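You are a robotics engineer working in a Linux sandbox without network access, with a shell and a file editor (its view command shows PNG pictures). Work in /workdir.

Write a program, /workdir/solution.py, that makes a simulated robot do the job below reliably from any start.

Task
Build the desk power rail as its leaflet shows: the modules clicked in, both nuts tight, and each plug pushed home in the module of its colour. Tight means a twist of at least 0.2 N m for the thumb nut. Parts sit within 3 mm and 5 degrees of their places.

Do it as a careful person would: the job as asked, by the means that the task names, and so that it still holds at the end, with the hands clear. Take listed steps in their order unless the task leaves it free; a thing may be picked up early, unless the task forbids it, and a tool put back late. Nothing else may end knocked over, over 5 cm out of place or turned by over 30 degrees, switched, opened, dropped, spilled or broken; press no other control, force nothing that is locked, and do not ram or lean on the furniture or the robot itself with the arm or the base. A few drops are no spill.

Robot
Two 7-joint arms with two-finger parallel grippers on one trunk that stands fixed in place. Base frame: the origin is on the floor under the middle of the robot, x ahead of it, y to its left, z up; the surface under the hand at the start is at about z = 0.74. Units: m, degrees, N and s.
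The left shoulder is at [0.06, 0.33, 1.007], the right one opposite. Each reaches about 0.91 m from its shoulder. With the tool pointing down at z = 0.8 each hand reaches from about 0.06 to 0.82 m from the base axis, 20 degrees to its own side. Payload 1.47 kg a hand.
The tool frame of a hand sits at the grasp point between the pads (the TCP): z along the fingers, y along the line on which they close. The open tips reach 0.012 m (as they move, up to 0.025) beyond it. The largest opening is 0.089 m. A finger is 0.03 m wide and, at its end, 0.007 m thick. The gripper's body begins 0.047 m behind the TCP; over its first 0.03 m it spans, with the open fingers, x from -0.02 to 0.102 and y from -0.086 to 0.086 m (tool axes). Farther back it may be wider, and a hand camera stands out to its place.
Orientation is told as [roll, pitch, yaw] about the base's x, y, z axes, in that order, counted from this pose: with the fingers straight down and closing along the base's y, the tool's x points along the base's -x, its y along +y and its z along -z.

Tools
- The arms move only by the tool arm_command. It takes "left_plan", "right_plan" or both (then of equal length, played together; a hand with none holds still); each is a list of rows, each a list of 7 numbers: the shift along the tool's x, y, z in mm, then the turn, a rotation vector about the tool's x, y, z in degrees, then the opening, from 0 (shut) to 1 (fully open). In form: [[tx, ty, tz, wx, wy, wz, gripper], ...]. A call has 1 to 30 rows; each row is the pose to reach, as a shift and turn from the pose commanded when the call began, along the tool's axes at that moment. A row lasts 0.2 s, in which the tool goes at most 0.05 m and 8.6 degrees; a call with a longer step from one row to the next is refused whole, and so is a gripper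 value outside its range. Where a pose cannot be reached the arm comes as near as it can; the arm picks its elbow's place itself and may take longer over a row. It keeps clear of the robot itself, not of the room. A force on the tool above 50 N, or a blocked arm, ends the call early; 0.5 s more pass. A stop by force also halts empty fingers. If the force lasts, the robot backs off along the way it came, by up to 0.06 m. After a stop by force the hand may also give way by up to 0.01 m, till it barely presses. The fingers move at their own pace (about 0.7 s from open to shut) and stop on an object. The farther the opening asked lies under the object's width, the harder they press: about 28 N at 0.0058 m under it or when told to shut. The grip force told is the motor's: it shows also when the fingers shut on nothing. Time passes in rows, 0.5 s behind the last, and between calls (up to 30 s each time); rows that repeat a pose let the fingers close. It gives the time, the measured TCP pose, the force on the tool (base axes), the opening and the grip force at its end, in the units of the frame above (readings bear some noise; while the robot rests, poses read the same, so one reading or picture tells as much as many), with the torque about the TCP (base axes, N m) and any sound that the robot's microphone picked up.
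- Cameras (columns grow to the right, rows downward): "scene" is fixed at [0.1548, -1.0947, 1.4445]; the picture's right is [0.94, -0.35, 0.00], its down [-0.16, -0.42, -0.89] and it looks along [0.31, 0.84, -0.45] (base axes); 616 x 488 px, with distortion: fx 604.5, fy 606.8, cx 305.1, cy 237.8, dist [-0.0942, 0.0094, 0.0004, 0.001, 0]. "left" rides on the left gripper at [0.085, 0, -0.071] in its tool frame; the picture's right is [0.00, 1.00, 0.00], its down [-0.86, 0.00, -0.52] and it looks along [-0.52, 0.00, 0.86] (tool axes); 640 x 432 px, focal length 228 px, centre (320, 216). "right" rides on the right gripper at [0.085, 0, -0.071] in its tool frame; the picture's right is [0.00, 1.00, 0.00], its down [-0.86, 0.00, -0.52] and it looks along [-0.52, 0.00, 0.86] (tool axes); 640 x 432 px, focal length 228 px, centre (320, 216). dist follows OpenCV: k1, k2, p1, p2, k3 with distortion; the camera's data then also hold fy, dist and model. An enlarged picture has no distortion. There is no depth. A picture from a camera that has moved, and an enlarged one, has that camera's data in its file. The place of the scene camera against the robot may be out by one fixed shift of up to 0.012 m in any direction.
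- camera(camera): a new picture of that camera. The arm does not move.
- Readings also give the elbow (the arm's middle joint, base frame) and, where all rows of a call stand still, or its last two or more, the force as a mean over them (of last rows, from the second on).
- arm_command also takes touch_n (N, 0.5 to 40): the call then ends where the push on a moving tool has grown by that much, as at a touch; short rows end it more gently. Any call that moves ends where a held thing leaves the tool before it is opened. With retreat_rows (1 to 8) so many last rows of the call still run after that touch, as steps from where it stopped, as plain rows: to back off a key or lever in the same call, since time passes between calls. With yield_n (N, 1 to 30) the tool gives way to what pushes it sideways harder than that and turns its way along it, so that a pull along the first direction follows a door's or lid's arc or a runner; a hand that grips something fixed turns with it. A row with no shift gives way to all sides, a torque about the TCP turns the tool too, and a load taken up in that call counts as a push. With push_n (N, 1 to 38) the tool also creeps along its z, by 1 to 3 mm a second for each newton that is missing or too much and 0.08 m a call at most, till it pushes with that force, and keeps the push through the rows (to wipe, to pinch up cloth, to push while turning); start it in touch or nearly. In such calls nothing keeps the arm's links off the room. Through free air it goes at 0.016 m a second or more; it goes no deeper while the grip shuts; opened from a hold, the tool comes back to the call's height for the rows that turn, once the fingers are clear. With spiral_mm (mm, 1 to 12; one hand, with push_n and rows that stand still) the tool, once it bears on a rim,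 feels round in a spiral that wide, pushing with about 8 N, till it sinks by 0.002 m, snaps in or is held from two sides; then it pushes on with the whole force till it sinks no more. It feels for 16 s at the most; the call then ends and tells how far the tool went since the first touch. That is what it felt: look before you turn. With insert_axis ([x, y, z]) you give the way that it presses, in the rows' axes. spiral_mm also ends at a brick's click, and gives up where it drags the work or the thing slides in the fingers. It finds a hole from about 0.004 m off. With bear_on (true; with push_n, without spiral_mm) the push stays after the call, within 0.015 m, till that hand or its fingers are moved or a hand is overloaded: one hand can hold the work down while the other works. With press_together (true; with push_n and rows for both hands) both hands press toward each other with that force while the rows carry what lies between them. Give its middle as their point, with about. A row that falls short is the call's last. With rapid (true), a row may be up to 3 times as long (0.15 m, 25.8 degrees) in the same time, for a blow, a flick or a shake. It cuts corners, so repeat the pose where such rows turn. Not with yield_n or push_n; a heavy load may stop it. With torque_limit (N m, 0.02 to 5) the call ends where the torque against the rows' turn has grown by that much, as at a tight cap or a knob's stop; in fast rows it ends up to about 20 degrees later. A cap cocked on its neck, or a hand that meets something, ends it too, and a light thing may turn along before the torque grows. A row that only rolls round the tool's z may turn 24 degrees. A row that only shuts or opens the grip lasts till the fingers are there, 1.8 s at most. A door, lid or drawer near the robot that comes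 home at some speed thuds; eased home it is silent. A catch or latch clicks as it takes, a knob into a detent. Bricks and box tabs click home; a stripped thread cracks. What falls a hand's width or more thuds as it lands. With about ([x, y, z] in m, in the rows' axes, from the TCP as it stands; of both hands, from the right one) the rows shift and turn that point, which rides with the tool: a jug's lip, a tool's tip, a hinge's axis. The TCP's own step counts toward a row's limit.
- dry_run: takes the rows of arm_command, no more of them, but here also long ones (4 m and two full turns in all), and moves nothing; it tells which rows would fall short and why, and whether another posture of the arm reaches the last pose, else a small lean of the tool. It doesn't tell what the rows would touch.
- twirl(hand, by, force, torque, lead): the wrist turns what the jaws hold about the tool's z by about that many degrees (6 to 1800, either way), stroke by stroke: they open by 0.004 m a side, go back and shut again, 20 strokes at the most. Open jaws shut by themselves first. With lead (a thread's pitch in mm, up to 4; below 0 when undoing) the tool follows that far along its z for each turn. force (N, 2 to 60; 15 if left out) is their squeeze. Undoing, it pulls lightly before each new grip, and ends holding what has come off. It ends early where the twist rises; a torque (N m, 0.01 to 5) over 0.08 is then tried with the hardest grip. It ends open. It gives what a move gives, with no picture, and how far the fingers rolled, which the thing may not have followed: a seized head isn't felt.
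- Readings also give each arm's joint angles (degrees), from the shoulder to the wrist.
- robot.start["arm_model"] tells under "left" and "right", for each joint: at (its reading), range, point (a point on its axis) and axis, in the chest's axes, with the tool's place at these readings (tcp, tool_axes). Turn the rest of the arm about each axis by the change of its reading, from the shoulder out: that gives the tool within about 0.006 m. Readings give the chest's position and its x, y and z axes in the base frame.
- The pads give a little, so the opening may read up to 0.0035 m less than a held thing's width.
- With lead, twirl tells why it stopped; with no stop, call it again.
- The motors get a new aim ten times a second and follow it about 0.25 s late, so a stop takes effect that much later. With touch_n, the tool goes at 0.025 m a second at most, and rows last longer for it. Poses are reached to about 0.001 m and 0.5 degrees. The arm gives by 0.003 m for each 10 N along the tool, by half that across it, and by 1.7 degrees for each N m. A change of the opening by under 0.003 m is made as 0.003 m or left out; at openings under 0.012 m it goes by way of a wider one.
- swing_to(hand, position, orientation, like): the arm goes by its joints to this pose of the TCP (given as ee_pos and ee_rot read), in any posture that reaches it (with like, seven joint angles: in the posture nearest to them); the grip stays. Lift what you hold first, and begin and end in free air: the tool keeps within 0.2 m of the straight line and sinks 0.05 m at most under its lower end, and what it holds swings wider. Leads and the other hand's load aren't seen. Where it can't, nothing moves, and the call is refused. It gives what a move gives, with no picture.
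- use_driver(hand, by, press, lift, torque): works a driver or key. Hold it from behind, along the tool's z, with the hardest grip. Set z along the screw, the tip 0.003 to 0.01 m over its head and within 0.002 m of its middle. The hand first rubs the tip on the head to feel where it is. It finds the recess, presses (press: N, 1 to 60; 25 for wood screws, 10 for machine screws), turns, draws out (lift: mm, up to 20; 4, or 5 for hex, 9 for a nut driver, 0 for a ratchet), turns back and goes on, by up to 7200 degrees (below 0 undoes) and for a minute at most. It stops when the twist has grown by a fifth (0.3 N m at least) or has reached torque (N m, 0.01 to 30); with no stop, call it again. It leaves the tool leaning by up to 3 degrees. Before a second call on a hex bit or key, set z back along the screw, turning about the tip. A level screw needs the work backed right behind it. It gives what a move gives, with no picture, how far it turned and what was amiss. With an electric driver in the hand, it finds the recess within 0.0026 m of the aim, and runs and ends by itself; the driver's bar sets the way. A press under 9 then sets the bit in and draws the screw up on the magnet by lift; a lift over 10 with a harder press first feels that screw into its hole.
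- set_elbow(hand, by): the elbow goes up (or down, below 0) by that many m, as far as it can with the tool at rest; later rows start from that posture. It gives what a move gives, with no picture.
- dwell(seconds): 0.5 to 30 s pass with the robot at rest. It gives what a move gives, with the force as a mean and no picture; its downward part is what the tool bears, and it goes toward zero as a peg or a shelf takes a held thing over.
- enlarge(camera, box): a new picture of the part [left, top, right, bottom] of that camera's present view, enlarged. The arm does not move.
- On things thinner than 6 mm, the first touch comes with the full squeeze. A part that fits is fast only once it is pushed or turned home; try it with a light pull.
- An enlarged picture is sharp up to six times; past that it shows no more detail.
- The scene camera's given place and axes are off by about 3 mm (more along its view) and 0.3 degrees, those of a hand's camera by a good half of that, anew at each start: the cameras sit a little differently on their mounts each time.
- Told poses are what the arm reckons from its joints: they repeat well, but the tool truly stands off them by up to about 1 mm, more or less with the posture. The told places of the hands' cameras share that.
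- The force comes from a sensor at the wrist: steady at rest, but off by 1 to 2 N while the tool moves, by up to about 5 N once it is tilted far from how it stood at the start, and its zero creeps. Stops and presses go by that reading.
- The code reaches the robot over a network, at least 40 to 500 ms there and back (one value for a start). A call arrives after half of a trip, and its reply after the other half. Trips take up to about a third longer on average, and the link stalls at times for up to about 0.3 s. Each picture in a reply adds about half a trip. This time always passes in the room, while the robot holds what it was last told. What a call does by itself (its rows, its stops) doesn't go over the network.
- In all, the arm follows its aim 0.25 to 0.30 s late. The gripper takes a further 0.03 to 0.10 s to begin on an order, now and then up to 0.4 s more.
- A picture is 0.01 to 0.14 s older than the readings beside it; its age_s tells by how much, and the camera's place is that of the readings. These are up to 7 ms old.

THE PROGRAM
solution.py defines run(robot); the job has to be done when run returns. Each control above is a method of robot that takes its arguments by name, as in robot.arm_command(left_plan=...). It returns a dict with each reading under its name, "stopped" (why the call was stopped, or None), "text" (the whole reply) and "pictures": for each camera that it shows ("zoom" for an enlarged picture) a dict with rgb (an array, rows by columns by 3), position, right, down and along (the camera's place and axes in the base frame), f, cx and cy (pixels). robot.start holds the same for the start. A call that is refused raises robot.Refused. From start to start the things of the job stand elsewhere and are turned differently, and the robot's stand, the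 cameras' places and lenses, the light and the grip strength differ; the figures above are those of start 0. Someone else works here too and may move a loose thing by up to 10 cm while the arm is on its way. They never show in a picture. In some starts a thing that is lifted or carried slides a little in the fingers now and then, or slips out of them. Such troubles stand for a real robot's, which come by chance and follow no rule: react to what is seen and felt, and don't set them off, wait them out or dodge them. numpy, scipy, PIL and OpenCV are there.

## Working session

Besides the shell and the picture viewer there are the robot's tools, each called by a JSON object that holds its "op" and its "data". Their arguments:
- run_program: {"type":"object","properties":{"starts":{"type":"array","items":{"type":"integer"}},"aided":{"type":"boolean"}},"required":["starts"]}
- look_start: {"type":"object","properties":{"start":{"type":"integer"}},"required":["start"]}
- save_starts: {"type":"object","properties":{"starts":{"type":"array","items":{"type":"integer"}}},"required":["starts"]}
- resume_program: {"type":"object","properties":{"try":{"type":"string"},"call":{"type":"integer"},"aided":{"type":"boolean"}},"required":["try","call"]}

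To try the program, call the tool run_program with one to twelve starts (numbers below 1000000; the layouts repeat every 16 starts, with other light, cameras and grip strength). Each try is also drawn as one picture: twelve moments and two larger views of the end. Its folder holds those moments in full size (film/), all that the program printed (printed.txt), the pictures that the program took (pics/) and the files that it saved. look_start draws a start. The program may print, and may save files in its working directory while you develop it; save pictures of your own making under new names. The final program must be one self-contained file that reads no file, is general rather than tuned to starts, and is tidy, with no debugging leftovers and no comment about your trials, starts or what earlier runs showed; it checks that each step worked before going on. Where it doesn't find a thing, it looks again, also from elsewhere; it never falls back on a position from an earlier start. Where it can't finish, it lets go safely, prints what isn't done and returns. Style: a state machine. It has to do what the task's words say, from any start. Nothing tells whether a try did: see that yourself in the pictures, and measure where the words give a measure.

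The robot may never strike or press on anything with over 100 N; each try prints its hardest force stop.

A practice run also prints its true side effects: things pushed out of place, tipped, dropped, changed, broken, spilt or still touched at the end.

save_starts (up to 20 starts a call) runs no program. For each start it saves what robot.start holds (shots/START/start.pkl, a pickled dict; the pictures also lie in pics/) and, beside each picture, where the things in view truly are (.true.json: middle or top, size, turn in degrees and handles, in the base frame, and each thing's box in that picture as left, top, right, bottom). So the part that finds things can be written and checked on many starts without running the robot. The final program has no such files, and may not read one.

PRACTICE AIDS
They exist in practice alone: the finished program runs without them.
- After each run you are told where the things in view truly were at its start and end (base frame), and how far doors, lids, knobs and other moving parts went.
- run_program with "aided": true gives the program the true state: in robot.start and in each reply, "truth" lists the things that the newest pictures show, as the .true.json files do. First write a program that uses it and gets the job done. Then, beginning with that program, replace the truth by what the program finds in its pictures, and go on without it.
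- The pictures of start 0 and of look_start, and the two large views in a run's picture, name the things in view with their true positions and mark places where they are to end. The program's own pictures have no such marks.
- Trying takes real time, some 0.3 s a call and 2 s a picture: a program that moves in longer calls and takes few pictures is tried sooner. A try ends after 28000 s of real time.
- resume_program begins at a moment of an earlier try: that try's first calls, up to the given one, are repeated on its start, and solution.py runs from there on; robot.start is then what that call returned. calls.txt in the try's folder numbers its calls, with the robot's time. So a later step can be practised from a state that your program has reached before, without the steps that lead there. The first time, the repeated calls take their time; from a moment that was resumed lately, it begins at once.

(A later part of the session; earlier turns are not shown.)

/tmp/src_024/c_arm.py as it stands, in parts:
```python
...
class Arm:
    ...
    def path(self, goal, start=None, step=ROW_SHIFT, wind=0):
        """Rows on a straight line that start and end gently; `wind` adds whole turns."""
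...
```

{"op": "run_program", "data": {"starts": [214,215,216,217,218,219,220], "aided": false}}

```text
start 214: the program ran to its end; ended at 1845 s after 807 calls; force stops 0; side effects: none; picture: runs/025_start214/film.png
truly, at the start (base frame, m): end block middle [0.743, -0.209, 0.769], turned 166.0 degrees; end block middle [0.707, -0.28, 0.769], turned -11.0 degrees; rail fascia middle [0.61, -0.111, 0.763], turned -87.0 degrees; switch module middle [0.52, 0.227, 0.774], turned 150.0 degrees; white socket module middle [0.684, 0.336, 0.763], turned -82.0 degrees; white socket module middle [0.458, 0.133, 0.772], turned 19.0 degrees; red socket module middle [0.456, -0.044, 0.772], turned -36.0 degrees; blank module middle [0.508, -0.49, 0.762], turned -90.0 degrees; usb module middle [0.392, -0.331, 0.751], turned 170.0 degrees; phone module middle [0.685, -0.467, 0.769], turned -104.0 degrees; network module middle [0.742, -0.469, 0.769], turned -92.0 degrees; audio module middle [0.746, -0.396, 0.769], turned -33.0 degrees; video module middle [0.444, -0.492, 0.751], turned -150.0 degrees; thumb nut middle [0.567, -0.359, 0.765], turned 93.0 degrees; thumb nut middle [0.616, -0.41, 0.765], turned -2.0 degrees; red charger middle [0.71, 0.215, 0.787], turned -90.0 degrees
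truly, at the end (base frame, m): end block middle [0.53, -0.266, 0.774], turned 90.0 degrees; rail fascia middle [0.531, -0.085, 0.782], turned -90.0 degrees; switch module middle [0.531, 0.053, 0.779], turned -90.0 degrees; white socket module middle [0.531, 0.007, 0.777], turned 90.0 degrees; white socket module middle [0.531, -0.039, 0.777], turned -90.0 degrees; red socket module middle [0.53, -0.085, 0.777], turned -90.0 degrees; blank module middle [0.53, -0.12, 0.777], turned 90.0 degrees; usb module middle [0.53, -0.142, 0.777], turned -90.0 degrees; phone module middle [0.53, -0.166, 0.777], turned -90.0 degrees; network module middle [0.53, -0.189, 0.777], turned -90.0 degrees; audio module middle [0.53, -0.212, 0.777], turned -90.0 degrees; video module middle [0.53, -0.235, 0.777], turned -90.0 degrees; thumb nut middle [0.531, 0.096, 0.795], turned -160.0 degrees; thumb nut middle [0.53, -0.266, 0.795], turned 101.0 degrees; red charger middle [0.53, -0.085, 0.8], turned -90.0 degrees; orange usb stick middle [0.53, -0.142, 0.8], turned -90.0 degrees
The power rail is built.

start 215: the program ran to its end; ended at 2026 s after 909 calls; force stops 0; side effects: none; picture: runs/025_start215/film.png
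truly, at the start (base frame, m): end block middle [0.696, -0.059, 0.769], turned 53.0 degrees; end block middle [0.709, 0.113, 0.769], turned 142.0 degrees; rail fascia middle [0.625, 0.115, 0.763], turned -90.0 degrees; switch module middle [0.43, 0.293, 0.764], turned 176.0 degrees; white socket module middle [0.716, 0.489, 0.772], turned 20.0 degrees; white socket module middle [0.571, 0.482, 0.772], turned 54.0 degrees; red socket module middle [0.465, 0.37, 0.772], turned 133.0 degrees; blank module middle [0.577, -0.156, 0.769], turned 124.0 degrees; usb module middle [0.6, -0.195, 0.772], turned -90.0 degrees; phone module middle [0.703, -0.251, 0.769], turned 162.0 degrees; network module middle [0.428, -0.239, 0.751], turned 59.0 degrees; audio module middle [0.495, -0.146, 0.769], turned 144.0 degrees; video module middle [0.532, -0.312, 0.754], turned -32.0 degrees; thumb nut middle [0.606, -0.314, 0.747], turned -107.0 degrees; thumb nut middle [0.548, -0.234, 0.765], turned 3.0 degrees; red charger middle [0.71, 0.415, 0.787], turned -90.0 degrees
truly, at the end (base frame, m): end block middle [0.529, -0.066, 0.774], turned 90.0 degrees; end block middle [0.529, 0.296, 0.774], turned 90.0 degrees; rail fascia middle [0.529, 0.115, 0.782], turned -90.0 degrees; switch module middle [0.529, 0.253, 0.779], turned 90.0 degrees; white socket module middle [0.529, 0.207, 0.777], turned -90.0 degrees; white socket module middle [0.529, 0.161, 0.777], turned 90.0 degrees; red socket module middle [0.529, 0.115, 0.777], turned -90.0 degrees; blank module middle [0.529, 0.081, 0.777], turned 90.0 degrees; usb module middle [0.529, 0.058, 0.777], turned -90.0 degrees; phone module middle [0.529, 0.035, 0.777], turned -90.0 degrees; network module middle [0.529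, 0.012, 0.777], turned -90.0 degrees; audio module middle [0.529, -0.011, 0.777], turned -90.0 degrees; video module middle [0.529, -0.034, 0.777], turned -90.0 degrees; thumb nut middle [0.529, -0.065, 0.795], turned 104.0 degrees; thumb nut middle [0.529, 0.297, 0.795], turned 112.0 degrees; red charger middle [0.528, 0.115, 0.8], turned -90.0 degrees
The power rail is built.

start 216: the program ran to its end; ended at 2015 s after 882 calls; force stops 0; side effects: none; picture: runs/025_start216/film.png
truly, at the start (base frame, m): end block middle [0.738, -0.055, 0.769], turned 39.0 degrees; end block middle [0.723, 0.043, 0.769], turned -5.0 degrees; rail fascia middle [0.625, 0.115, 0.763], turned -90.0 degrees; switch module middle [0.6, 0.455, 0.774], turned 54.0 degrees; white socket module middle [0.7, 0.495, 0.772], turned 5.0 degrees; white socket module middle [0.458, 0.305, 0.772], turned 13.0 degrees; red socket module middle [0.466, 0.486, 0.772], turned 71.0 degrees; blank module middle [0.44, -0.167, 0.762], turned 180.0 degrees; usb module middle [0.395, -0.261, 0.751], turned 158.0 degrees; phone module middle [0.757, -0.217, 0.769], turned 15.0 degrees; network module middle [0.515, -0.19, 0.769], turned 162.0 degrees; audio module middle [0.625, -0.195, 0.769], turned -94.0 degrees; video module middle [0.51, -0.25, 0.772], turned -90.0 degrees; thumb nut middle [0.656, -0.258, 0.765], turned 39.0 degrees; thumb nut middle [0.688, -0.188, 0.765], turned 125.0 degrees; red charger middle [0.71, 0.415, 0.787], turned -90.0 degrees
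truly, at the end (base frame, m): end block middle [0.529, -0.067, 0.774], turned 90.0 degrees; end block middle [0.529, 0.296, 0.774], turned -90.0 degrees; rail fascia middle [0.529, 0.114, 0.782], turned -90.0 degrees; switch module middle [0.529, 0.252, 0.779], turned 90.0 degrees; white socket module middle [0.529, 0.206, 0.777], turned -90.0 degrees; white socket module middle [0.529, 0.161, 0.777], turned -90.0 degrees; red socket module middle [0.529, 0.114, 0.777], turned -90.0 degrees; blank module middle [0.529, 0.08, 0.777], turned 90.0 degrees; usb module middle [0.529, 0.057, 0.777], turned -90.0 degrees; phone module middle [0.529, 0.034, 0.777], turned -90.0 degrees; network module middle [0.529, 0.011, 0.777], turned -90.0 degrees; audio module middle [0.529, -0.012, 0.777], turned -90.0 degrees; video module middle [0.529, -0.035, 0.777], turned -90.0 degrees; thumb nut middle [0.529, -0.066, 0.795], turned 160.0 degrees; thumb nut middle [0.529, 0.296, 0.795], turned -132.0 degrees; red charger middle [0.53, 0.114, 0.8], turned -90.0 degrees
The power rail is built.

start 217: the program ran to its end; ended at 1893 s after 793 calls; force stops 0; side effects: none; picture: runs/025_start217/film.png
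truly, at the start (base frame, m): end block middle [0.703, -0.028, 0.769], turned -152.0 degrees; end block middle [0.699, -0.176, 0.769], turned -118.0 degrees; rail fascia middle [0.625, -0.035, 0.763], turned -90.0 degrees; switch module middle [0.6, 0.23, 0.774], turned -90.0 degrees; white socket module middle [0.689, 0.331, 0.772], turned 57.0 degrees; white socket module middle [0.431, 0.355, 0.762], turned 79.0 degrees; red socket module middle [0.5, 0.275, 0.772], turned 173.0 degrees; blank module middle [0.596, -0.3, 0.769], turned 92.0 degrees; usb module middle [0.451, -0.435, 0.763], turned -103.0 degrees; phone module middle [0.53, -0.325, 0.769], turned -50.0 degrees; network module middle [0.68, -0.399, 0.769], turned -122.0 degrees; audio module middle [0.428, -0.365, 0.754], turned -178.0 degrees; video module middle [0.655, -0.336, 0.769], turned 30.0 degrees; thumb nut middle [0.755, -0.293, 0.765], turned 114.0 degrees; thumb nut middle [0.737, -0.36, 0.765], turned 81.0 degrees; red charger middle [0.71, 0.265, 0.787], turned -90.0 degrees
truly, at the end (base frame, m): end block middle [0.53, 0.145, 0.774], turned 90.0 degrees; end block middle [0.529, -0.216, 0.774], turned 90.0 degrees; rail fascia middle [0.529, -0.036, 0.782], turned -90.0 degrees; switch module middle [0.53, 0.102, 0.779], turned 90.0 degrees; white socket module middle [0.529, 0.01, 0.777], turned -90.0 degrees; white socket module middle [0.53, 0.056, 0.777], turned 90.0 degrees; red socket module middle [0.529, -0.036, 0.777], turned -90.0 degrees; blank module middle [0.529, -0.07, 0.777], turned -90.0 degrees; usb module middle [0.529, -0.093, 0.777], turned -90.0 degrees; phone module middle [0.529, -0.116, 0.777], turned -90.0 degrees; network module middle [0.529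, -0.139, 0.777], turned -90.0 degrees; audio module middle [0.529, -0.161, 0.777], turned -90.0 degrees; video module middle [0.529, -0.185, 0.777], turned -90.0 degrees; thumb nut middle [0.53, 0.146, 0.795], turned -139.0 degrees; thumb nut middle [0.529, -0.216, 0.795], turned -174.0 degrees; red charger middle [0.529, -0.036, 0.8], turned -90.0 degrees
The power rail is built.

start 218: the program ran to its end; ended at 2010 s after 883 calls; force stops 0; side effects: none; picture: runs/025_start218/film.png
truly, at the start (base frame, m): end block middle [0.598, -0.226, 0.769], turned -99.0 degrees; end block middle [0.766, -0.07, 0.769], turned 73.0 degrees; rail fascia middle [0.675, 0.015, 0.763], turned -90.0 degrees; switch module middle [0.763, 0.074, 0.774], turned 136.0 degrees; white socket module middle [0.484, 0.322, 0.763], turned 79.0 degrees; white socket module middle [0.747, 0.401, 0.772], turned 50.0 degrees; red socket module middle [0.51, 0.24, 0.772], turned 114.0 degrees; blank module middle [0.656, -0.35, 0.769], turned 126.0 degrees; usb module middle [0.468, -0.357, 0.751], turned -156.0 degrees; phone module middle [0.751, -0.427, 0.751], turned -97.0 degrees; network module middle [0.579, -0.364, 0.769], turned -95.0 degrees; audio module middle [0.512, -0.307, 0.769], turned -165.0 degrees; video module middle [0.585, -0.283, 0.769], turned 106.0 degrees; thumb nut middle [0.666, -0.281, 0.765], turned 51.0 degrees; thumb nut middle [0.808, -0.262, 0.765], turned 38.0 degrees; red charger middle [0.76, 0.315, 0.787], turned -90.0 degrees
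truly, at the end (base frame, m): end block middle [0.579, -0.166, 0.774], turned 90.0 degrees; end block middle [0.58, 0.195, 0.774], turned 90.0 degrees; rail fascia middle [0.58, 0.015, 0.782], turned -90.0 degrees; switch module middle [0.58, 0.153, 0.779], turned 90.0 degrees; white socket module middle [0.58, 0.06, 0.777], turned -90.0 degrees; white socket module middle [0.58, 0.106, 0.777], turned 90.0 degrees; red socket module middle [0.579, 0.014, 0.777], turned -90.0 degrees; blank module middle [0.579, -0.02, 0.777], turned -90.0 degrees; usb module middle [0.579, -0.043, 0.777], turned -90.0 degrees; phone module middle [0.579, -0.066, 0.777], turned -90.0 degrees; network module middle [0.579, -0.089, 0.777], turned -90.0 degrees; audio module middle [0.579, -0.112, 0.777], turned -90.0 degrees; video module middle [0.579, -0.135, 0.777], turned -90.0 degrees; thumb nut middle [0.579, -0.166, 0.795], turned 160.0 degrees; thumb nut middle [0.58, 0.196, 0.795], turned 147.0 degrees; red charger middle [0.58, 0.014, 0.8], turned -90.0 degrees
The power rail is built.

start 219: the program ran to its end; ended at 2090 s after 917 calls; force stops 0; side effects: none; picture: runs/025_start219/film.png
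truly, at the start (base frame, m): end block middle [0.751, -0.09, 0.769], turned -166.0 degrees; end block middle [0.705, -0.145, 0.769], turned -90.0 degrees; rail fascia middle [0.625, 0.065, 0.763], turned -90.0 degrees; switch module middle [0.625, 0.302, 0.774], turned -1.0 degrees; white socket module middle [0.469, 0.425, 0.772], turned 38.0 degrees; white socket module middle [0.617, 0.486, 0.763], turned -98.0 degrees; red socket module middle [0.707, 0.136, 0.772], turned 54.0 degrees; blank module middle [0.689, -0.212, 0.769], turned 125.0 degrees; usb module middle [0.535, -0.227, 0.769], turned -41.0 degrees; phone module middle [0.589, -0.311, 0.769], turned -128.0 degrees; network module middle [0.408, -0.277, 0.754], turned -152.0 degrees; audio module middle [0.692, -0.356, 0.754], turned -108.0 degrees; video module middle [0.674, -0.262, 0.769], turned -104.0 degrees; thumb nut middle [0.465, -0.192, 0.765], turned -164.0 degrees; thumb nut middle [0.738, -0.272, 0.765], turned -35.0 degrees; red charger middle [0.71, 0.365, 0.787], turned -90.0 degrees
truly, at the end (base frame, m): end block middle [0.529, 0.245, 0.774], turned -90.0 degrees; end block middle [0.529, -0.116, 0.774], turned -90.0 degrees; rail fascia middle [0.529, 0.066, 0.782], turned -90.0 degrees; switch module middle [0.529, 0.202, 0.779], turned -90.0 degrees; white socket module middle [0.529, 0.11, 0.777], turned -90.0 degrees; white socket module middle [0.529, 0.156, 0.777], turned 90.0 degrees; red socket module middle [0.529, 0.064, 0.777], turned -90.0 degrees; blank module middle [0.529, 0.03, 0.777], turned 90.0 degrees; usb module middle [0.529, 0.007, 0.777], turned -90.0 degrees; phone module middle [0.529, -0.016, 0.777], turned -90.0 degrees; network module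 middle [0.529, -0.039, 0.777], turned -90.0 degrees; audio module middle [0.529, -0.062, 0.777], turned -90.0 degrees; video module middle [0.529, -0.085, 0.777], turned -90.0 degrees; thumb nut middle [0.529, 0.246, 0.795], turned -53.0 degrees; thumb nut middle [0.529, -0.116, 0.795], turned 85.0 degrees; red charger middle [0.529, 0.065, 0.8], turned -90.0 degrees
The power rail is built.

start 220: the program ran to its end; ended at 2371 s after 1006 calls; force stops 0; side effects: none; picture: runs/025_start220/film.png
truly, at the start (base frame, m): end block middle [0.727, -0.116, 0.769], turned 44.0 degrees; end block middle [0.75, 0.006, 0.769], turned -89.0 degrees; rail fascia middle [0.625, 0.015, 0.763], turned -90.0 degrees; switch module middle [0.437, 0.308, 0.767], turned 120.0 degrees; white socket module middle [0.54, 0.275, 0.772], turned 12.0 degrees; white socket module middle [0.578, 0.361, 0.772], turned -107.0 degrees; red socket module middle [0.685, 0.382, 0.772], turned -22.0 degrees; blank module middle [0.474, -0.408, 0.754], turned -106.0 degrees; usb module middle [0.767, -0.32, 0.769], turned -2.0 degrees; phone module middle [0.639, -0.371, 0.769], turned -91.0 degrees; network module middle [0.475, -0.244, 0.769], turned -168.0 degrees; audio module middle [0.652, -0.245, 0.769], turned 17.0 degrees; video module middle [0.563, -0.344, 0.769], turned -139.0 degrees; thumb nut middle [0.589, -0.25, 0.765], turned -100.0 degrees; thumb nut middle [0.769, -0.385, 0.752], turned -12.0 degrees; red charger middle [0.71, 0.315, 0.787], turned -90.0 degrees
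truly, at the end (base frame, m): end block middle [0.529, -0.166, 0.774], turned -90.0 degrees; end block middle [0.529, 0.196, 0.774], turned -90.0 degrees; rail fascia middle [0.529, 0.015, 0.782], turned -90.0 degrees; switch module middle [0.529, 0.153, 0.779], turned -90.0 degrees; white socket module middle [0.529, 0.061, 0.777], turned -90.0 degrees; white socket module middle [0.529, 0.107, 0.777], turned -90.0 degrees; red socket module middle [0.529, 0.015, 0.777], turned -90.0 degrees; blank module middle [0.529, -0.019, 0.777], turned -90.0 degrees; usb module middle [0.529, -0.043, 0.777], turned -90.0 degrees; phone module middle [0.529, -0.066, 0.777], turned -90.0 degrees; network module middle [0.529, -0.089, 0.777], turned -90.0 degrees; audio module middle [0.529, -0.112, 0.777], turned -90.0 degrees; video module middle [0.529, -0.134, 0.777], turned -90.0 degrees; thumb nut middle [0.529, 0.196, 0.795], turned -118.0 degrees; thumb nut middle [0.529, -0.166, 0.795], turned 103.0 degrees; orange usb stick middle [0.529, -0.042, 0.8], turned -90.0 degrees
The power rail is built.
```

View /workdir/runs/025_start220/film.png

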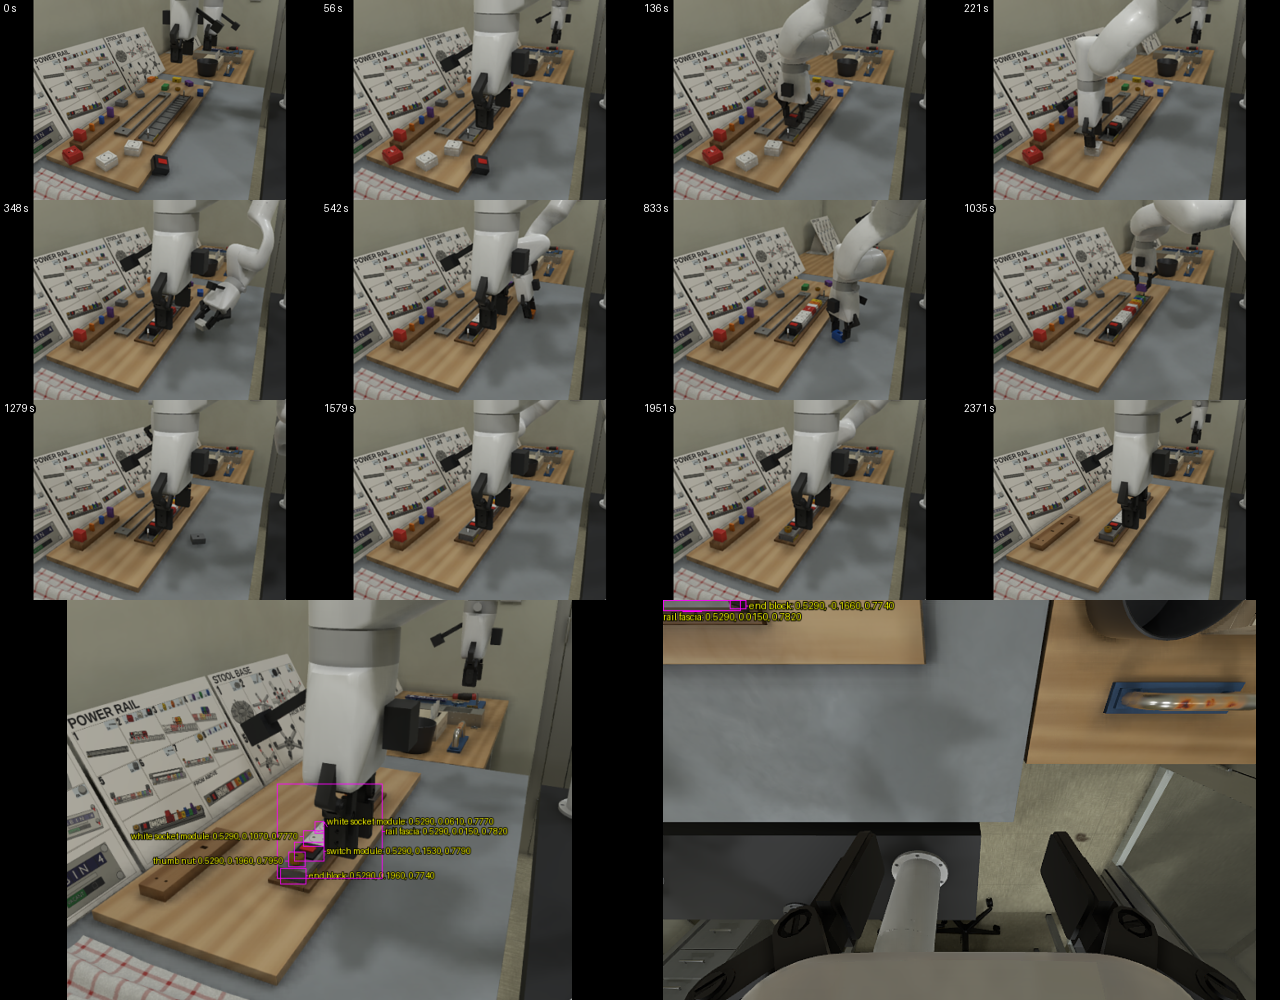

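```bash
cd /workdir && ls runs/025_start220 runs/025_start220/film && ls runs/025_start220/pics | tail -12 && tail -25 runs/025_start220/calls.txt | cut -c1-260
```

```text
runs/025_start220:
calls.txt
film
film.png
pics
printed.txt
solution.py

runs/025_start220/film:
00_0s.png
01_56s.png
02_136s.png
03_221s.png
04_348s.png
05_542s.png
06_833s.png
07_1035s.png
08_1279s.png
09_1579s.png
10_1951s.png
11_2371s.png
972_zoom.json
972_zoom.png
974_zoom.json
974_zoom.png
976_zoom.json
976_zoom.png
979_zoom.json
979_zoom.png
986_zoom.json
986_zoom.png
988_zoom.json
988_zoom.png
982 2317.7 s arm_command
983 2318.8 s arm_command
984 2320.4 s arm_command
985 2326.6 s arm_command
986 2326.8 s enlarge
987 2329.0 s arm_command
988 2329.2 s enlarge
989 2331.0 s arm_command
990 2332.9 s arm_command
991 2334.6 s arm_command
992 2336.4 s arm_command
993 2343.2 s arm_command
994 2344.9 s arm_command
995 2346.7 s arm_command
996 2348.4 s arm_command
997 2350.2 s arm_command
998 2352.0 s arm_command
999 2353.1 s arm_command
1000 2355.1 s arm_command
1001 2360.0 s arm_command
1002 2363.2 s arm_command
1003 2363.4 s enlarge
1004 2366.1 s arm_command
1005 2366.3 s enlarge
1006 2371.4 s arm_command
```

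```bash
cd /workdir && cat > dev/last.py <<'E'
import sys,glob,os,cv2,numpy as np
run=sys.argv[1]
tiles=[]
for d in sorted(glob.glob(f'runs/{run}_start*')):
    ps=sorted(glob.glob(d+'/pics/*.png'),key=lambda p:int(os.path.basename(p).split('_')[0]))
    for p in ps[-2:]:
        im=cv2.imread(p); im=cv2.resize(im,(480,324))
        cv2.putText(im,d[-3:]+' '+os.path.basename(p),(4,16),0,0.55,(0,255,255),2)
        tiles.append(im)
while len(tiles)%4: tiles.append(np.zeros_like(tiles[0]))
cv2.imwrite('view/last.png',np.vstack([np.hstack(tiles[i:i+4]) for i in range(0,len(tiles),4)]))
E
python3 dev/last.py 025; grep -n "def finish" -A32 src/j_job.py
```

```text
491:    def finish(self):
492-        try:
493-            if self.arm.holding:
494-                self.arm.feel(-0.2 * Z)
495-                self.let_go()
496-            self.travel(self.arm, self.arm.home)
497-        except MISHAPS as setback:
498-            print(f"The hand could not be parked: {setback}")
499-        missing = [part.name for part in self.bench.parts if not part.placed]
500-        print(f"Not done ({self.trouble}): {', '.join(missing)}." if missing else "The power rail is built.")
501-        return State.DONE
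502-
503-
504-def centred(hold, planned):
505-    """A hold after the closing fingers have brought the part to their middle."""
506-    closing = planned[:3, 1]
507-    return shifted(hold, closing * (closing @ (planned - hold)[:3, 3]))
508-
509-
510-def run(robot):
511-    Job(robot).run()
```

View /workdir/view/last.png

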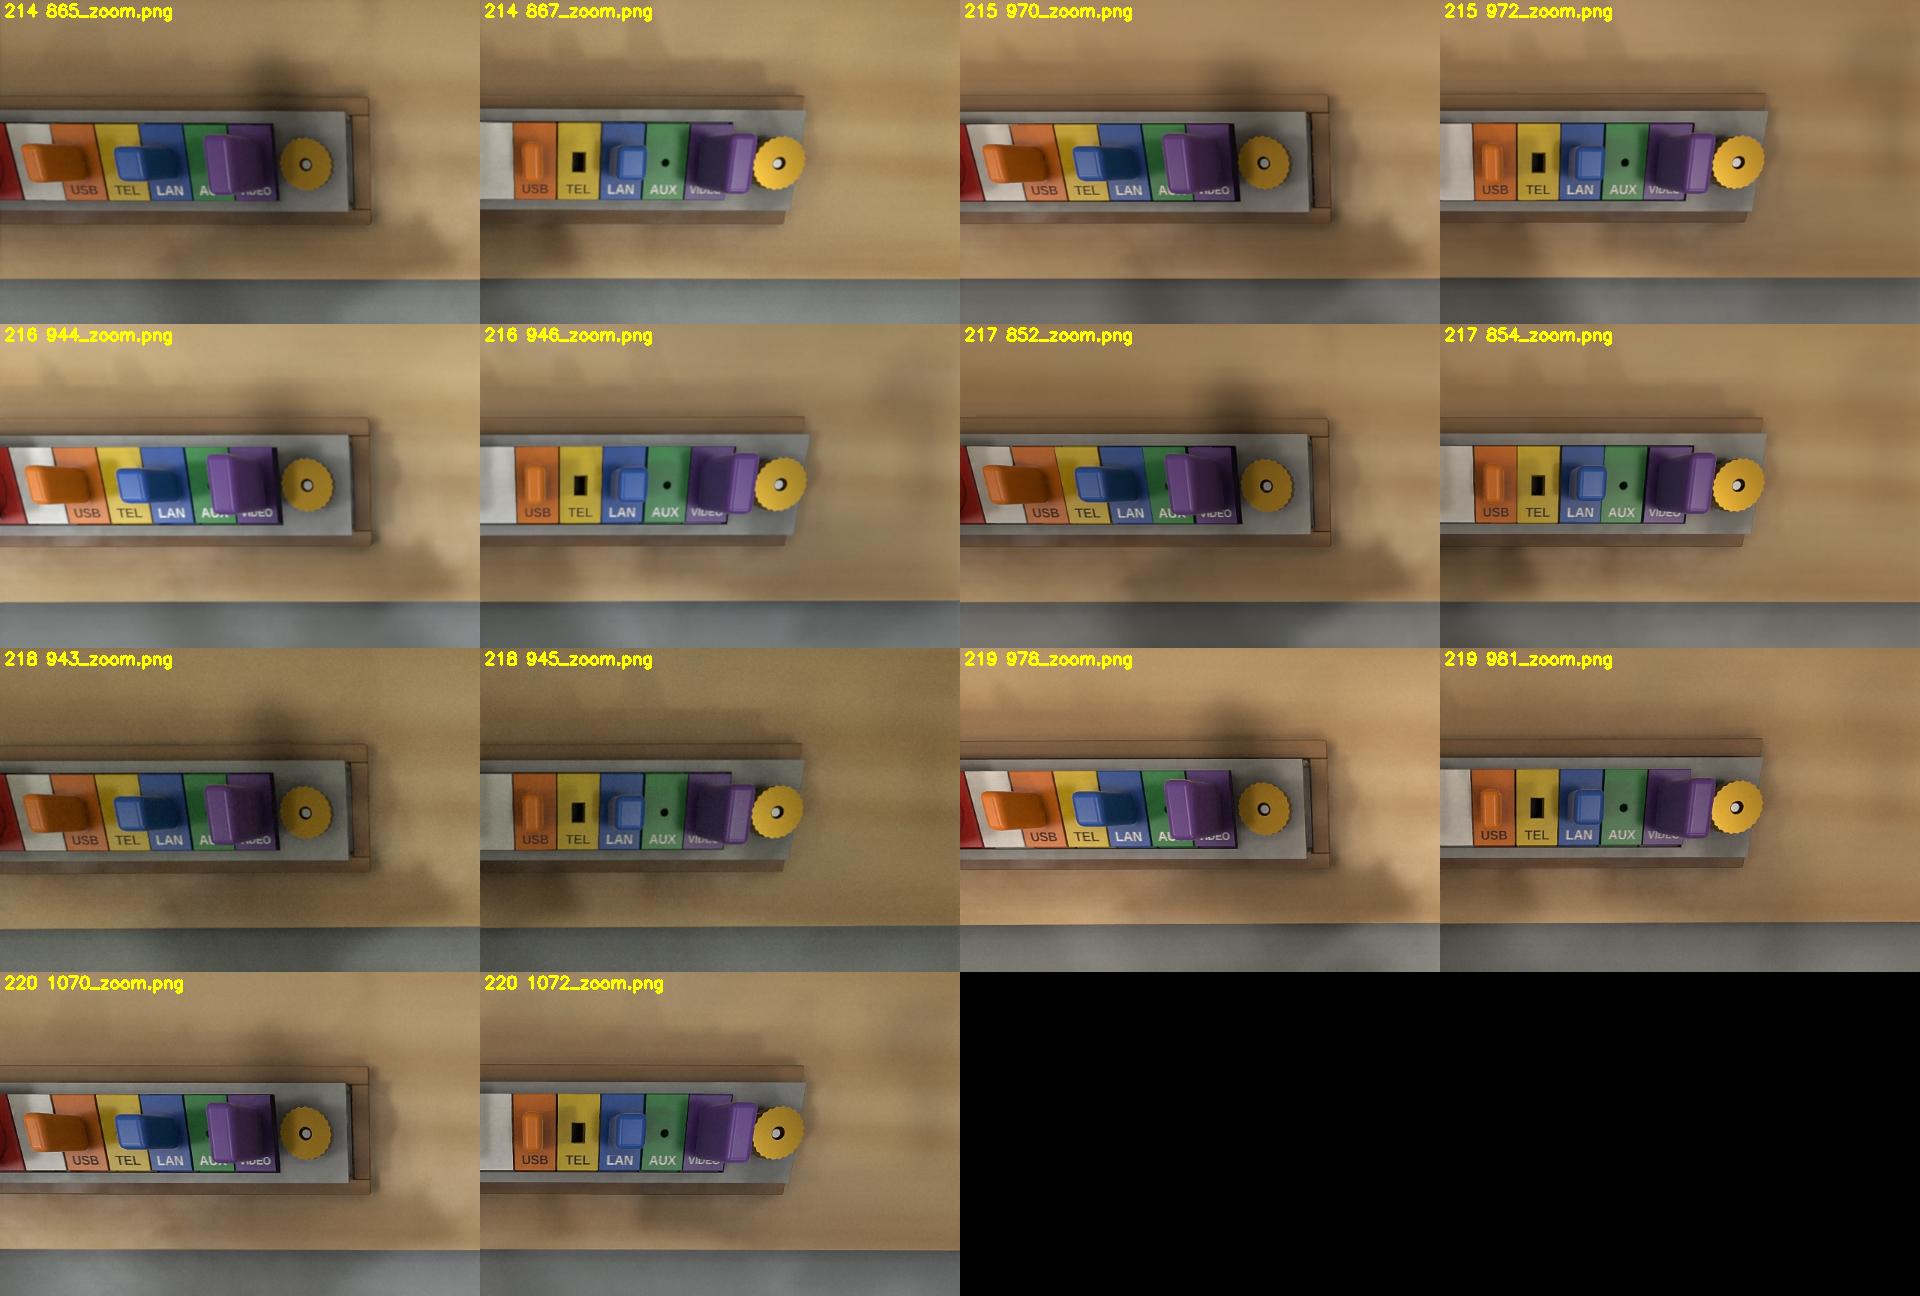

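```bash
cd /workdir && cat src/j_job.py
```

```text
# ------------------------------------------------------------ the state machine

SETBACKS_PER_PART, MOVES_PER_PART, TRIES_PER_MOVE = 10, 14, 4
SQUEEZE, NUT_TORQUE = 8 * MM, 0.3
HEAVIEST, PUSHES = 2.8, (15, 22, 28, 33, 38, 38)
SNAPPING = ("module", "plug")

# A picture that shows nothing of use can leave a fit without a solution; that is a setback like any other.
MISHAPS = (Setback, ValueError, IndexError, cv2.error)


class State(enum.Enum):
    PREPARE = "park the arms and calibrate the hand cameras"
    FIND_RAIL = "find the rail"
    SURVEY = "look over the bench for the loose parts"
    CHOOSE = "take up the leaflet's next step"
    LOCATE = "look closely at the part"
    PLAN = "choose a grasp and where the part goes"
    PICK = "take the part"
    SET_DOWN = "set the part on the table for a better grasp"
    ALIGN = "line the part up over its seat"
    INSERT = "put the part in"
    PRESS = "press the part home with the finger tips"
    TIGHTEN = "screw a nut tight"
    VERIFY = "see that the part sits in its place"
    RECOVER = "free the hand after a setback"
    FINISH = "clear the hands and report"
    DONE = "done"


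class Job:
    """Builds the rail; each state is the method of its name and returns the next state."""

    def __init__(self, robot):
        self.link, self.bench = Link(robot), Bench()
        self.arms = [Arm(self.link, side) for side in HANDS]
        self.planner = Planner(self.bench, self.arms)
        self.arm, self.part, self.move = self.arms[0], None, None
        self.bench_changed = False
        self.setbacks = self.moves = self.tries = self.presses = 0
        self.bias, self.seat, self.trouble = 0.0, None, None

    def run(self, state=State.PREPARE):
        while state is not State.DONE:
            try:
                state = getattr(self, state.name.lower())()
            except MISHAPS as setback:
                self.trouble = f"could not {state.value}: {setback}"
                self.setbacks += 1
                self.planner.whim = min(0.3 * (self.setbacks - 1), 1.2)
                state = State.RECOVER if self.setbacks < SETBACKS_PER_PART + 4 else State.FINISH

    # Helpers of the states

    def travel(self, arm, goal, gap=None):
        """Bring an arm's tool to a pose, with the other arm parked, and there have this opening."""
        if arm is not self.arm:
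            self.travel(self.arm, self.arm.home)
            self.arm = arm
        if gap is not None:
            arm.opening = min(arm.opening, gap)
        load = self.move if arm.holding else None
        rows = None if arm.awry and not load else self.planner.route(arm, goal, load)
        if rows is None:
            arm.withdraw(max(0.96 - arm.aim[2, 3], 0.01) * Z)
            arm.withdraw(min(0.5 - arm.aim[0, 3], -0.01) * X)
            arm.swing(arm.home)
            rows = self.planner.route(arm, goal, load)
        if rows is None:
            raise Setback("there is no way to the pose")
        arm.arrive(rows)
        if gap is not None:
            arm.set_opening(gap)

    def jitter(self):
        """A level shift that makes a second look differ from the first."""
        return 0.06 * (self.planner.vary(3) - self.planner.whim / 2) * [1, 1, 0]

    def look_from(self, arm, eye, yaw):
        """Bring an arm's camera as near to a place as it reaches, with the hand turned about this way."""
        eye, tools, costs = eye + self.jitter(), [], []
        inward = unit((arm.chain.shoulder - eye) * [1, 1, 0])
        for extra, back in itertools.product((0, 15, -15, 30, -30), (0, 0.04, 0.08, 0.12)):
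            R = hand_down(yaw + extra, 15)
            tools.append(pose(eye + back * inward - R @ arm.mount[:3, 3], R))
            costs.append(abs(extra) / 25 + 12 * back)
        self.travel(arm, tools[np.argmin(self.planner.strain(arm, np.array(tools), 0) + costs)], FULL_GAP)

    def look_at(self, places):
        """Two close pictures of each place."""
        pictures = []
        for place in places:
            arm, tools = self.planner.viewpoints(place)
            for tool in tools:
                self.travel(arm, tool, FULL_GAP)
                pictures.append(arm.close_up(place, 0.16))
        return pictures

    def look_at_part(self, part, T):
        ends = (-0.16, 0.16) if part.kind == "fascia" else (0,)
        return self.look_at([apply(T, part.shape.middle + end * X) for end in ends])

    def lost(self, part, reason):
        """A setback after which the part is sought anew, with less trust in the place where it seemed to be."""
        self.bench.decoys.append((part.looks, part.middle))
        self.bench_changed, part.delivered, self.presses = True, False, 0
        part.forget()
        return Setback(reason)

    def gripping(self):
        return abs(self.arm.gap - self.move.width) < 4 * MM

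    def see_load(self, also=None):
        """Measure anew how the part sits in the fingers, in a picture that may also show a place."""
        arm, part = self.arm, self.move.part
        middle = apply(arm.tool @ inverse(self.move.hold), part.shape.middle)
        if part.kind == "fascia":
            picture = arm.picture()
        else:
            centre = middle if also is None else 0.6 * middle + 0.4 * also
            picture = arm.close_up(centre, 0.06 + 1.6 * part.shape.radius)
        if not self.gripping():
            raise Dropped("the part slipped from the fingers")
        score, T = held_pose(part, self.move.hold, picture)
        if score > 0.2:
            self.move = self.move._replace(hold=inverse(T) @ picture.tool)
        return score > 0.2, picture

    def let_go(self):
        """Open the fingers a little and draw them off the part."""
        arm = self.arm
        arm.holding, self.move.part.delivered = False, self.move.final
        arm.set_opening(self.move.width + (8 if self.move.final else 12) * MM)
        arm.withdraw(HOVER * way_out(arm.aim))

    def height_over_seat(self):
        return ((self.arm.tool @ inverse(self.move.hold))[2, 3] - self.seat[2, 3]) / MM

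    def inside(self, height):
        """Whether the part has found its way in, at this height (mm) over its seat."""
        return height + self.part.shape.bounds[0, 2] / MM < FITTINGS[self.part.kind].inside

    def snapped(self):
        """Whether the part has been heard to snap in since it was taken up."""
        self.part.fast |= self.link.snapped and self.part.kind in SNAPPING
        return self.part.fast

    def sink(self):
        """Lower the part until it bears on something; tells whether it has found its way in."""
        for _ in range(3):
            self.arm.feel(-(self.height_over_seat() + 1.5) * MM * Z, 5)
            if self.inside(self.height_over_seat()):
                return True
            self.arm.push(8)
            if self.arm.force[2] > 6:
                break
        return self.inside(self.height_over_seat())

    def find_way_in(self):
        """Lower the part, feeling round if it bears on a rim; a plug's short pin is always felt in."""
        kind = self.part.kind
        found = self.sink() and kind != "plug"
        for radius, margin in () if kind == "module" else ((3, 0.9), (4.5, 0.4), (6, 0)):
            if not found:
                self.arm.push(8)
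                self.arm.rub(radius)
                found = self.inside(self.height_over_seat() + margin) if kind == "plug" else self.sink()
        return found

    def push_home(self, aside=0.0, floor=0.0):
        """Nudge the part (mm) along the rail, then push ever harder till it snaps or the tool is under the floor."""
        self.arm.push(6, aside * MM * self.bench.rail[:3, 0])
        for force in PUSHES:
            self.arm.push(force)
            if force > 20 and (self.snapped() or self.arm.tool[2, 3] < floor):
                break
        self.arm.unload()

    def back_out(self, bias):
        """Lift the part off its seat, to be lined up anew and this much (mm) farther along the rail."""
        self.arm.unload()
        self.tries, self.bias = self.tries + 1, self.bias + bias
        if self.tries >= TRIES_PER_MOVE:
            raise Setback(f"the {self.part.name} does not go in")
        if self.part.kind == "plug" and not self.part.sure_of_way:
            self.move = self.move._replace(hold=HALF_TURN @ self.move.hold)
        rise = FITTINGS[self.part.kind].entry + 16 - self.height_over_seat()
        self.arm.play(self.arm.path(shifted(self.arm.aim, rise * MM * Z), step=8 * MM))
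        return State.ALIGN

    def screw_down(self, nut, degrees):
        """Turn a nut that sits on its stud until it is tight; tells whether it is."""
        tips = np.append(nut.pose[:2, 3], self.bench.seat(nut)[2, 3] + 9 * MM)
        arm, tool = self.planner.upright(tips, 37 * MM, range(0, 360, 45), self.arm)
        self.travel(arm, shifted(tool, 25 * MM * Z), 37 * MM)
        if arm.feel(-25 * MM * Z, 6):
            raise Setback("the fingers met something beside the nut")
        for _ in range(6):
            tight = arm.twirl(degrees, lead=1.0, torque=NUT_TORQUE)
            level = pose(tool[:3, 3], align(arm.aim[:3, 2], -Z) @ arm.aim[:3, :3])
            arm.set_opening(37 * MM)
            arm.line(shifted(level, HOVER * Z if tight else 0))
            if tight:
                return True
        raise Setback("the nut does not come tight")

    # The states

    def prepare(self):
        for arm in self.arms:
            arm.swing(arm.home)
        for arm in self.arms:
            for x, y in ((0.32, 0.10), (0.30, 0.25), (0.34, 0.0)):
                self.travel(arm, pose([x, arm.sign * y, 0.86], hand_down(180, 10)), FULL_GAP)
                if arm.calibrate():
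                    break
        return State.FIND_RAIL

    def find_rail(self):
        for x, y in ((0.55, 0), (0.55, -0.15), (0.55, 0.15), (0.48, 0)):
            self.look_from(self.arms[y <= 0], np.array([x, y, 1.15]), 180)
            score, rail = find_rail(self.arm.picture())
            if score > 0.25:
                self.bench.rail = rail
                pictures = self.look_at(apply(rail, [[0.13, 0, 0.01], [-0.13, 0, 0.01]]))
                rail, score = fit(NESTED_RAIL, rail, pictures, WIDE + WIDE[2:] + FINE, (20, 20, 10, 0.05, 0.05, 5))
                self.bench.rail = rail if score > 0.3 else None
                if score > 0.3:
                    return State.SURVEY
        raise Setback("the rail is not to be seen")

    def survey(self):
        bench, pictures = self.bench, []
        for arm in sorted(self.arms, key=lambda arm: arm is not self.arm):
            views = []
            for out in (0.07, 0.21, 0.35, 0.48):
                eye = np.array([0.59, bench.rail[1, 3] + arm.sign * out, 1.1])
                self.look_from(arm, eye, -90 * arm.sign)
                views.append(arm.picture((320, 135), 1.6))
            if not arm.balance.any():
                arm.balance[:] = bench.white_balance(views)
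            pictures += views
        for part in bench.parts:
            if part.delivered:
                continue
            if part.kind == "fascia":
                score, T = bench.find_fascia(part, pictures)
                part.pose = T if score > 0.2 else None
            elif part.pose is not None and not bench.still_there(part, pictures):
                part.forget()
            if part.kind == "plug" and part.pose is None:
                part.pose = bench.in_holder(part, pictures)
        bench.find_missing(pictures)
        self.bench_changed = False
        return State.CHOOSE

    def choose(self):
        waiting = [part for part in self.bench.parts if not part.placed]
        if not waiting:
            return State.FINISH
        part = waiting[0]
        if part is not self.part:
            self.part, self.planner.whim, self.link.snapped = part, 0.0, False
            self.setbacks = self.moves = self.presses = 0
        if part.delivered:
            return State.VERIFY
        twins = [twin for twin in waiting if twin.looks == part.looks and twin.pose is not None]
        if not twins:
            self.bench_changed = True
            raise Setback(f"the {part.name} is not to be seen")
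        if part.pose is None or not self.moves:
            twin = min(twins, key=lambda twin: (twin.middle - self.bench.rail[:3, 3]) @ self.bench.rail[:3, 0])
            part.pose, twin.pose, part.last_seen, twin.last_seen = twin.pose, part.pose, twin.last_seen, part.last_seen
        return State.LOCATE

    def locate(self):
        bench, part = self.bench, self.part
        pictures, place = self.look_at_part(part, part.pose), part.middle
        if part.kind == "fascia":
            score, T = settle_fascia(part.pose, pictures, bench.screens(place, part, span=0.3))
            seen, rail = bench.sight_rail(bench.rail[:3, 3], pictures, [(FASCIA, T)], reach=0.25)
            T = bench.rail @ inverse(rail) @ T if seen > 0.25 else T
        elif part.kind == "plug":
            T = bench.in_holder(part, pictures)
            part.sure_of_way = T is not None
            score, T = (1.0, T) if T is not None else bench.examine(part, place, pictures, reach=32 * MM)
        else:
            score, T = bench.examine(part, place, pictures)
        if score < max(0.27 - 0.02 * self.setbacks, 0.19):
            raise self.lost(part, f"the {part.name} is not where it was seen")
        if part.label:
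            labelled = right_way_round(part, T, pictures)
            part.sure_of_way, T = labelled is not None, T if labelled is None else labelled
        elif part.kind == "plug":
            T = min(T, T @ HALF_TURN, key=lambda way: apart(way, part.pose)[1])
        part.pose = tidy(part, T)
        for other in self.neighbours(part):
            if len(bench.showing(other.middle, pictures)) > 1:
                score, T = bench.examine(other, other.middle, pictures, reach=8 * MM, good=0.4)
                other.pose = tidy(other, T) if score > 0.4 else other.pose
        return State.PLAN

    def neighbours(self, part):
        """The loose parts that lie close enough to get in the fingers' way, the nearest first."""
        loose = [other for other in self.bench.parts if other is not part and other.pose is not None
                 and not other.placed and other.kind not in ("plug", "fascia")]
        ranked = sorted(((np.linalg.norm(other.middle - part.middle), other) for other in loose), key=first)
        return [other for distance, other in ranked if distance < 75 * MM]

    def plan(self):
        self.moves += 1
        if self.moves > MOVES_PER_PART:
            self.trouble = f"the {self.part.name} could not be brought to its place"
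            return State.FINISH
        self.planner.whim = max(self.planner.whim, min(0.2 * (self.moves - 3), 1.2))
        self.move = self.planner.next_move(self.part, self.part.sure_of_way or not self.part.label)
        for other in self.neighbours(self.part):
            self.move = self.move or self.planner.next_move(other, False)
        if self.move is None:
            raise Setback(f"there is no room to grasp the {self.part.name}")
        return State.PICK

    def pick(self):
        part, arm, hold, width, opening = self.move[:5]
        grasp = part.pose @ hold
        self.travel(arm, shifted(grasp, HOVER * way_out(grasp)), opening)
        picture = arm.picture() if part.kind == "fascia" else arm.close_up(part.middle, 0.11)
        score, T = pose_under_hand(part, picture, self.bench.screens(part.middle, part, span=part.shape.radius + 0.06))
        if score < 0.2 or apart(T, part.pose)[0] > 5 * MM:
            raise Setback(f"the {part.name} has moved")
        part.pose, grasp = T, T @ hold
        arm.line(shifted(grasp, 25 * MM * way_out(grasp)))
        if arm.feel(grasp[:3, 3] - arm.aim[:3, 3], 5) and apart(arm.tool, grasp)[0] > 2.5 * MM:
            self.bench_changed = self.setbacks > 0
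            raise Setback("the fingers met something")
        self.move = self.move._replace(hold=pose((inverse(T) @ arm.tool)[:3, 3], hold[:3, :3]))
        arm.set_opening(width - SQUEEZE)
        if not self.gripping():
            arm.set_opening(max(opening, arm.gap + 6 * MM))
            raise self.lost(part, f"the fingers missed the {part.name}")
        arm.holding, self.tries, self.bias = True, 0, 0.5 * (part.kind == "module")
        self.move = self.move._replace(hold=centred(self.move.hold, hold))
        for rise in (7, 15):
            arm.play(arm.path(shifted(arm.aim, rise * MM * Z), step=8 * MM))
            if arm.force[2] < -HEAVIEST and self.bench.within(CHANNEL.bounds, part.middle):
                arm.play(arm.path(part.pose @ self.move.hold))
                self.let_go()
                part.delivered = True
                raise Setback(f"the {part.name} is caught in the rail")
        return State.ALIGN if self.move.final else State.SET_DOWN

    def set_down(self):
        arm, part = self.arm, self.move.part
        self.travel(arm, shifted(self.move.goal @ self.move.hold, 25 * MM * Z))
        self.see_load()
        drop = part.shape.lowest(arm.tool @ inverse(self.move.hold)) - part.shape.lowest(self.move.goal)
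        arm.feel(-(drop + 6 * MM) * Z, 3)
        if not self.gripping():
            raise Dropped("the part slipped from the fingers")
        part.pose = lying_flat(part.shape, arm.tool @ inverse(self.move.hold), [part.shape.lowest(self.move.goal)])
        self.let_go()
        return State.SURVEY if self.bench_changed else State.CHOOSE

    def align(self):
        arm, part, bench = self.arm, self.part, self.bench
        fitting, goal = FITTINGS[part.kind], self.move.goal
        self.travel(arm, shifted(goal @ self.move.hold, (fitting.entry + 16) * MM * Z))
        for height in (fitting.entry + 4, fitting.entry):
            seen, picture = self.see_load(goal[:3, 3])
            load = picture.tool @ inverse(self.move.hold)
            along = 0.01 if part.kind == "fascia" else 2.0
            score, rail = bench.sight_rail(goal[:3, 3], [picture], [(part.shape, load)], along)
            if not seen or score < 0.15:
                raise Setback("the part or its seat is not to be made out")
            seat = rail @ inverse(bench.rail) @ goal
            if part.kind == "nut":
                seat = pose(seat[:3, 3], align(load[:3, 2], Z) @ load[:3, :3])
            tool = shifted(seat, self.bias * MM * rail[:3, 0]) @ self.move.hold
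            gap = bench.room(part).clearance(hand_boxes(self.move.width), [bench.rail @ inverse(rail) @ tool])[0]
            if gap < -0.5 * MM:
                raise Setback("the part has shifted too far in the fingers")
            arm.line(shifted(tool, height * MM * Z))
        self.seat = seat
        return State.INSERT

    def insert(self):
        arm, part, hold = self.arm, self.part, self.move.hold
        if not self.find_way_in():
            return self.back_out(1.0 * (part.kind == "module"))
        home = (self.seat @ hold)[2, 3]
        if part.kind == "module":
            self.push_home(-self.bias - 0.4, home + 2.5 * MM)
            if not self.snapped() and self.height_over_seat() < 2.5:
                self.push_home(-3.5, home + 2.5 * MM)
            if not self.snapped() and self.height_over_seat() > 6:
                return self.back_out(0.0)
        elif part.kind == "plug":
            on_pin = self.height_over_seat() > 2.5
            self.push_home(floor=home - 2 * MM)
            if not on_pin and not self.snapped():
                raise Setback(f"the {part.name} is not held as it seemed to be")
        else:
            arm.unload()
        part.pose = arm.tool @ inverse(hold)
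        self.let_go()
        return State.TIGHTEN if part.kind == "nut" else State.VERIFY

    def press(self):
        part = self.part
        self.presses += 1
        along, _, height = apply(inverse(self.bench.seat(part)), part.pose[:3, 3]) / MM
        on_ridge = part.kind == "module" and not part.fast and height < 3
        wide = part.kind == "module" and part.shape.bounds[1, 0] > 20 * MM
        top = apply(part.pose, [0, 0, part.shape.boxes[:2 if part.kind == "module" else 1, 1, 2].max()])
        arm, tool = self.planner.upright(top, 28 * MM * wide, (90, -90), self.arm)
        self.travel(arm, shifted(tool, 15 * MM * Z), 28 * MM * wide)
        if arm.feel(-19 * MM * Z):
            arm.push(6)
            self.push_home(on_ridge * (3.5 if along < -1 else -3.5))
        elif not part.fast:
            raise self.lost(part, f"the {part.name} is not under the fingers")
        arm.withdraw(HOVER * Z)
        return State.VERIFY

    def tighten(self):
        self.presses += 1
        self.part.fast = self.screw_down(self.part, 1800)
        for nut in self.bench.parts:
            if nut.kind == "nut" and nut.placed:
                self.screw_down(nut, 180)
        return State.VERIFY

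    def verify(self):
        bench, part = self.bench, self.part
        offset = bench.offset_from_seat(part, self.look_at_part(part, bench.seat(part)))
        seat, fast, pressed_twice = bench.seat(part), self.snapped(), self.presses > 1
        shift, tilt, height = (np.inf,) * 3 if offset is None else \
            (np.linalg.norm(offset[:2, 3]) / MM, angle(offset[:3, 2], Z), offset[2, 3] / MM)
        straight = shift < 2.8 and tilt < 4.5
        home = straight and height < FITTINGS[part.kind].home
        if fast:
            part.placed = home or offset is None or pressed_twice
        elif part.kind == "module":
            part.placed = pressed_twice and home and height < 0.8
        else:
            part.placed = home and part.kind in ("block", "fascia")
        if part.placed:
            part.pose = pose([*part.pose[:2, 3], seat[2, 3]], seat[:3, :3]) if part.kind == "nut" else seat
            return State.SURVEY if self.bench_changed else State.CHOOSE
        part.pose = seat if offset is None else seat @ offset
        if part.kind == "nut" and (fast or straight and self.inside(height)):
            return State.TIGHTEN
        if part.kind in SNAPPING and (fast or shift < 4.5 and tilt < 9 and self.inside(height) and not pressed_twice):
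            return State.PRESS
        if part.kind == "plug" and pressed_twice and not part.sure_of_way:
            part.pose = part.pose @ HALF_TURN
        part.delivered, self.presses = False, 0
        if offset is None and part.kind != "fascia":
            part.forget()
        return State.SURVEY if offset is None else State.LOCATE

    def recover(self):
        arm, move = self.arm, self.move
        arm.aim = pose(arm.tool[:3, 3], arm.aim[:3, :3]) if apart(arm.tool, arm.aim)[1] < 2 else arm.tool
        if arm.holding and not self.gripping():
            part = move.part
            part.pose, arm.holding, self.bench_changed = arm.tool @ inverse(move.hold), False, True
            part.delivered = move.final and np.linalg.norm((part.pose - move.goal)[:2, 3]) < 10 * MM
            if not part.delivered and part.kind != "fascia":
                part.forget()
        elif arm.holding and move.final and self.snapped():
            self.let_go()
        elif arm.holding:
            arm.withdraw(30 * MM * Z)
            self.see_load()
            move = self.planner.put_away(self.move) if self.setbacks < SETBACKS_PER_PART + 2 else None
            if move is None:
                return State.FINISH
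            self.move = move
            return State.SET_DOWN
        if arm.aim[2, 3] < 0.95:
            arm.withdraw(HOVER * way_out(arm.aim))
        if self.setbacks >= SETBACKS_PER_PART:
            return State.FINISH
        if self.bench.rail is None:
            return State.PREPARE
        return State.SURVEY if self.part is None or self.bench_changed and not self.part.delivered else State.CHOOSE

    def finish(self):
        try:
            if self.arm.holding:
                self.arm.feel(-0.2 * Z)
                self.let_go()
            self.travel(self.arm, self.arm.home)
        except MISHAPS as setback:
            print(f"The hand could not be parked: {setback}")
        missing = [part.name for part in self.bench.parts if not part.placed]
        print(f"Not done ({self.trouble}): {', '.join(missing)}." if missing else "The power rail is built.")
        return State.DONE


def centred(hold, planned):
    """A hold after the closing fingers have brought the part to their middle."""
    closing = planned[:3, 1]
    return shifted(hold, closing * (closing @ (planned - hold)[:3, 3]))


def run(robot):
    Job(robot).run()
```

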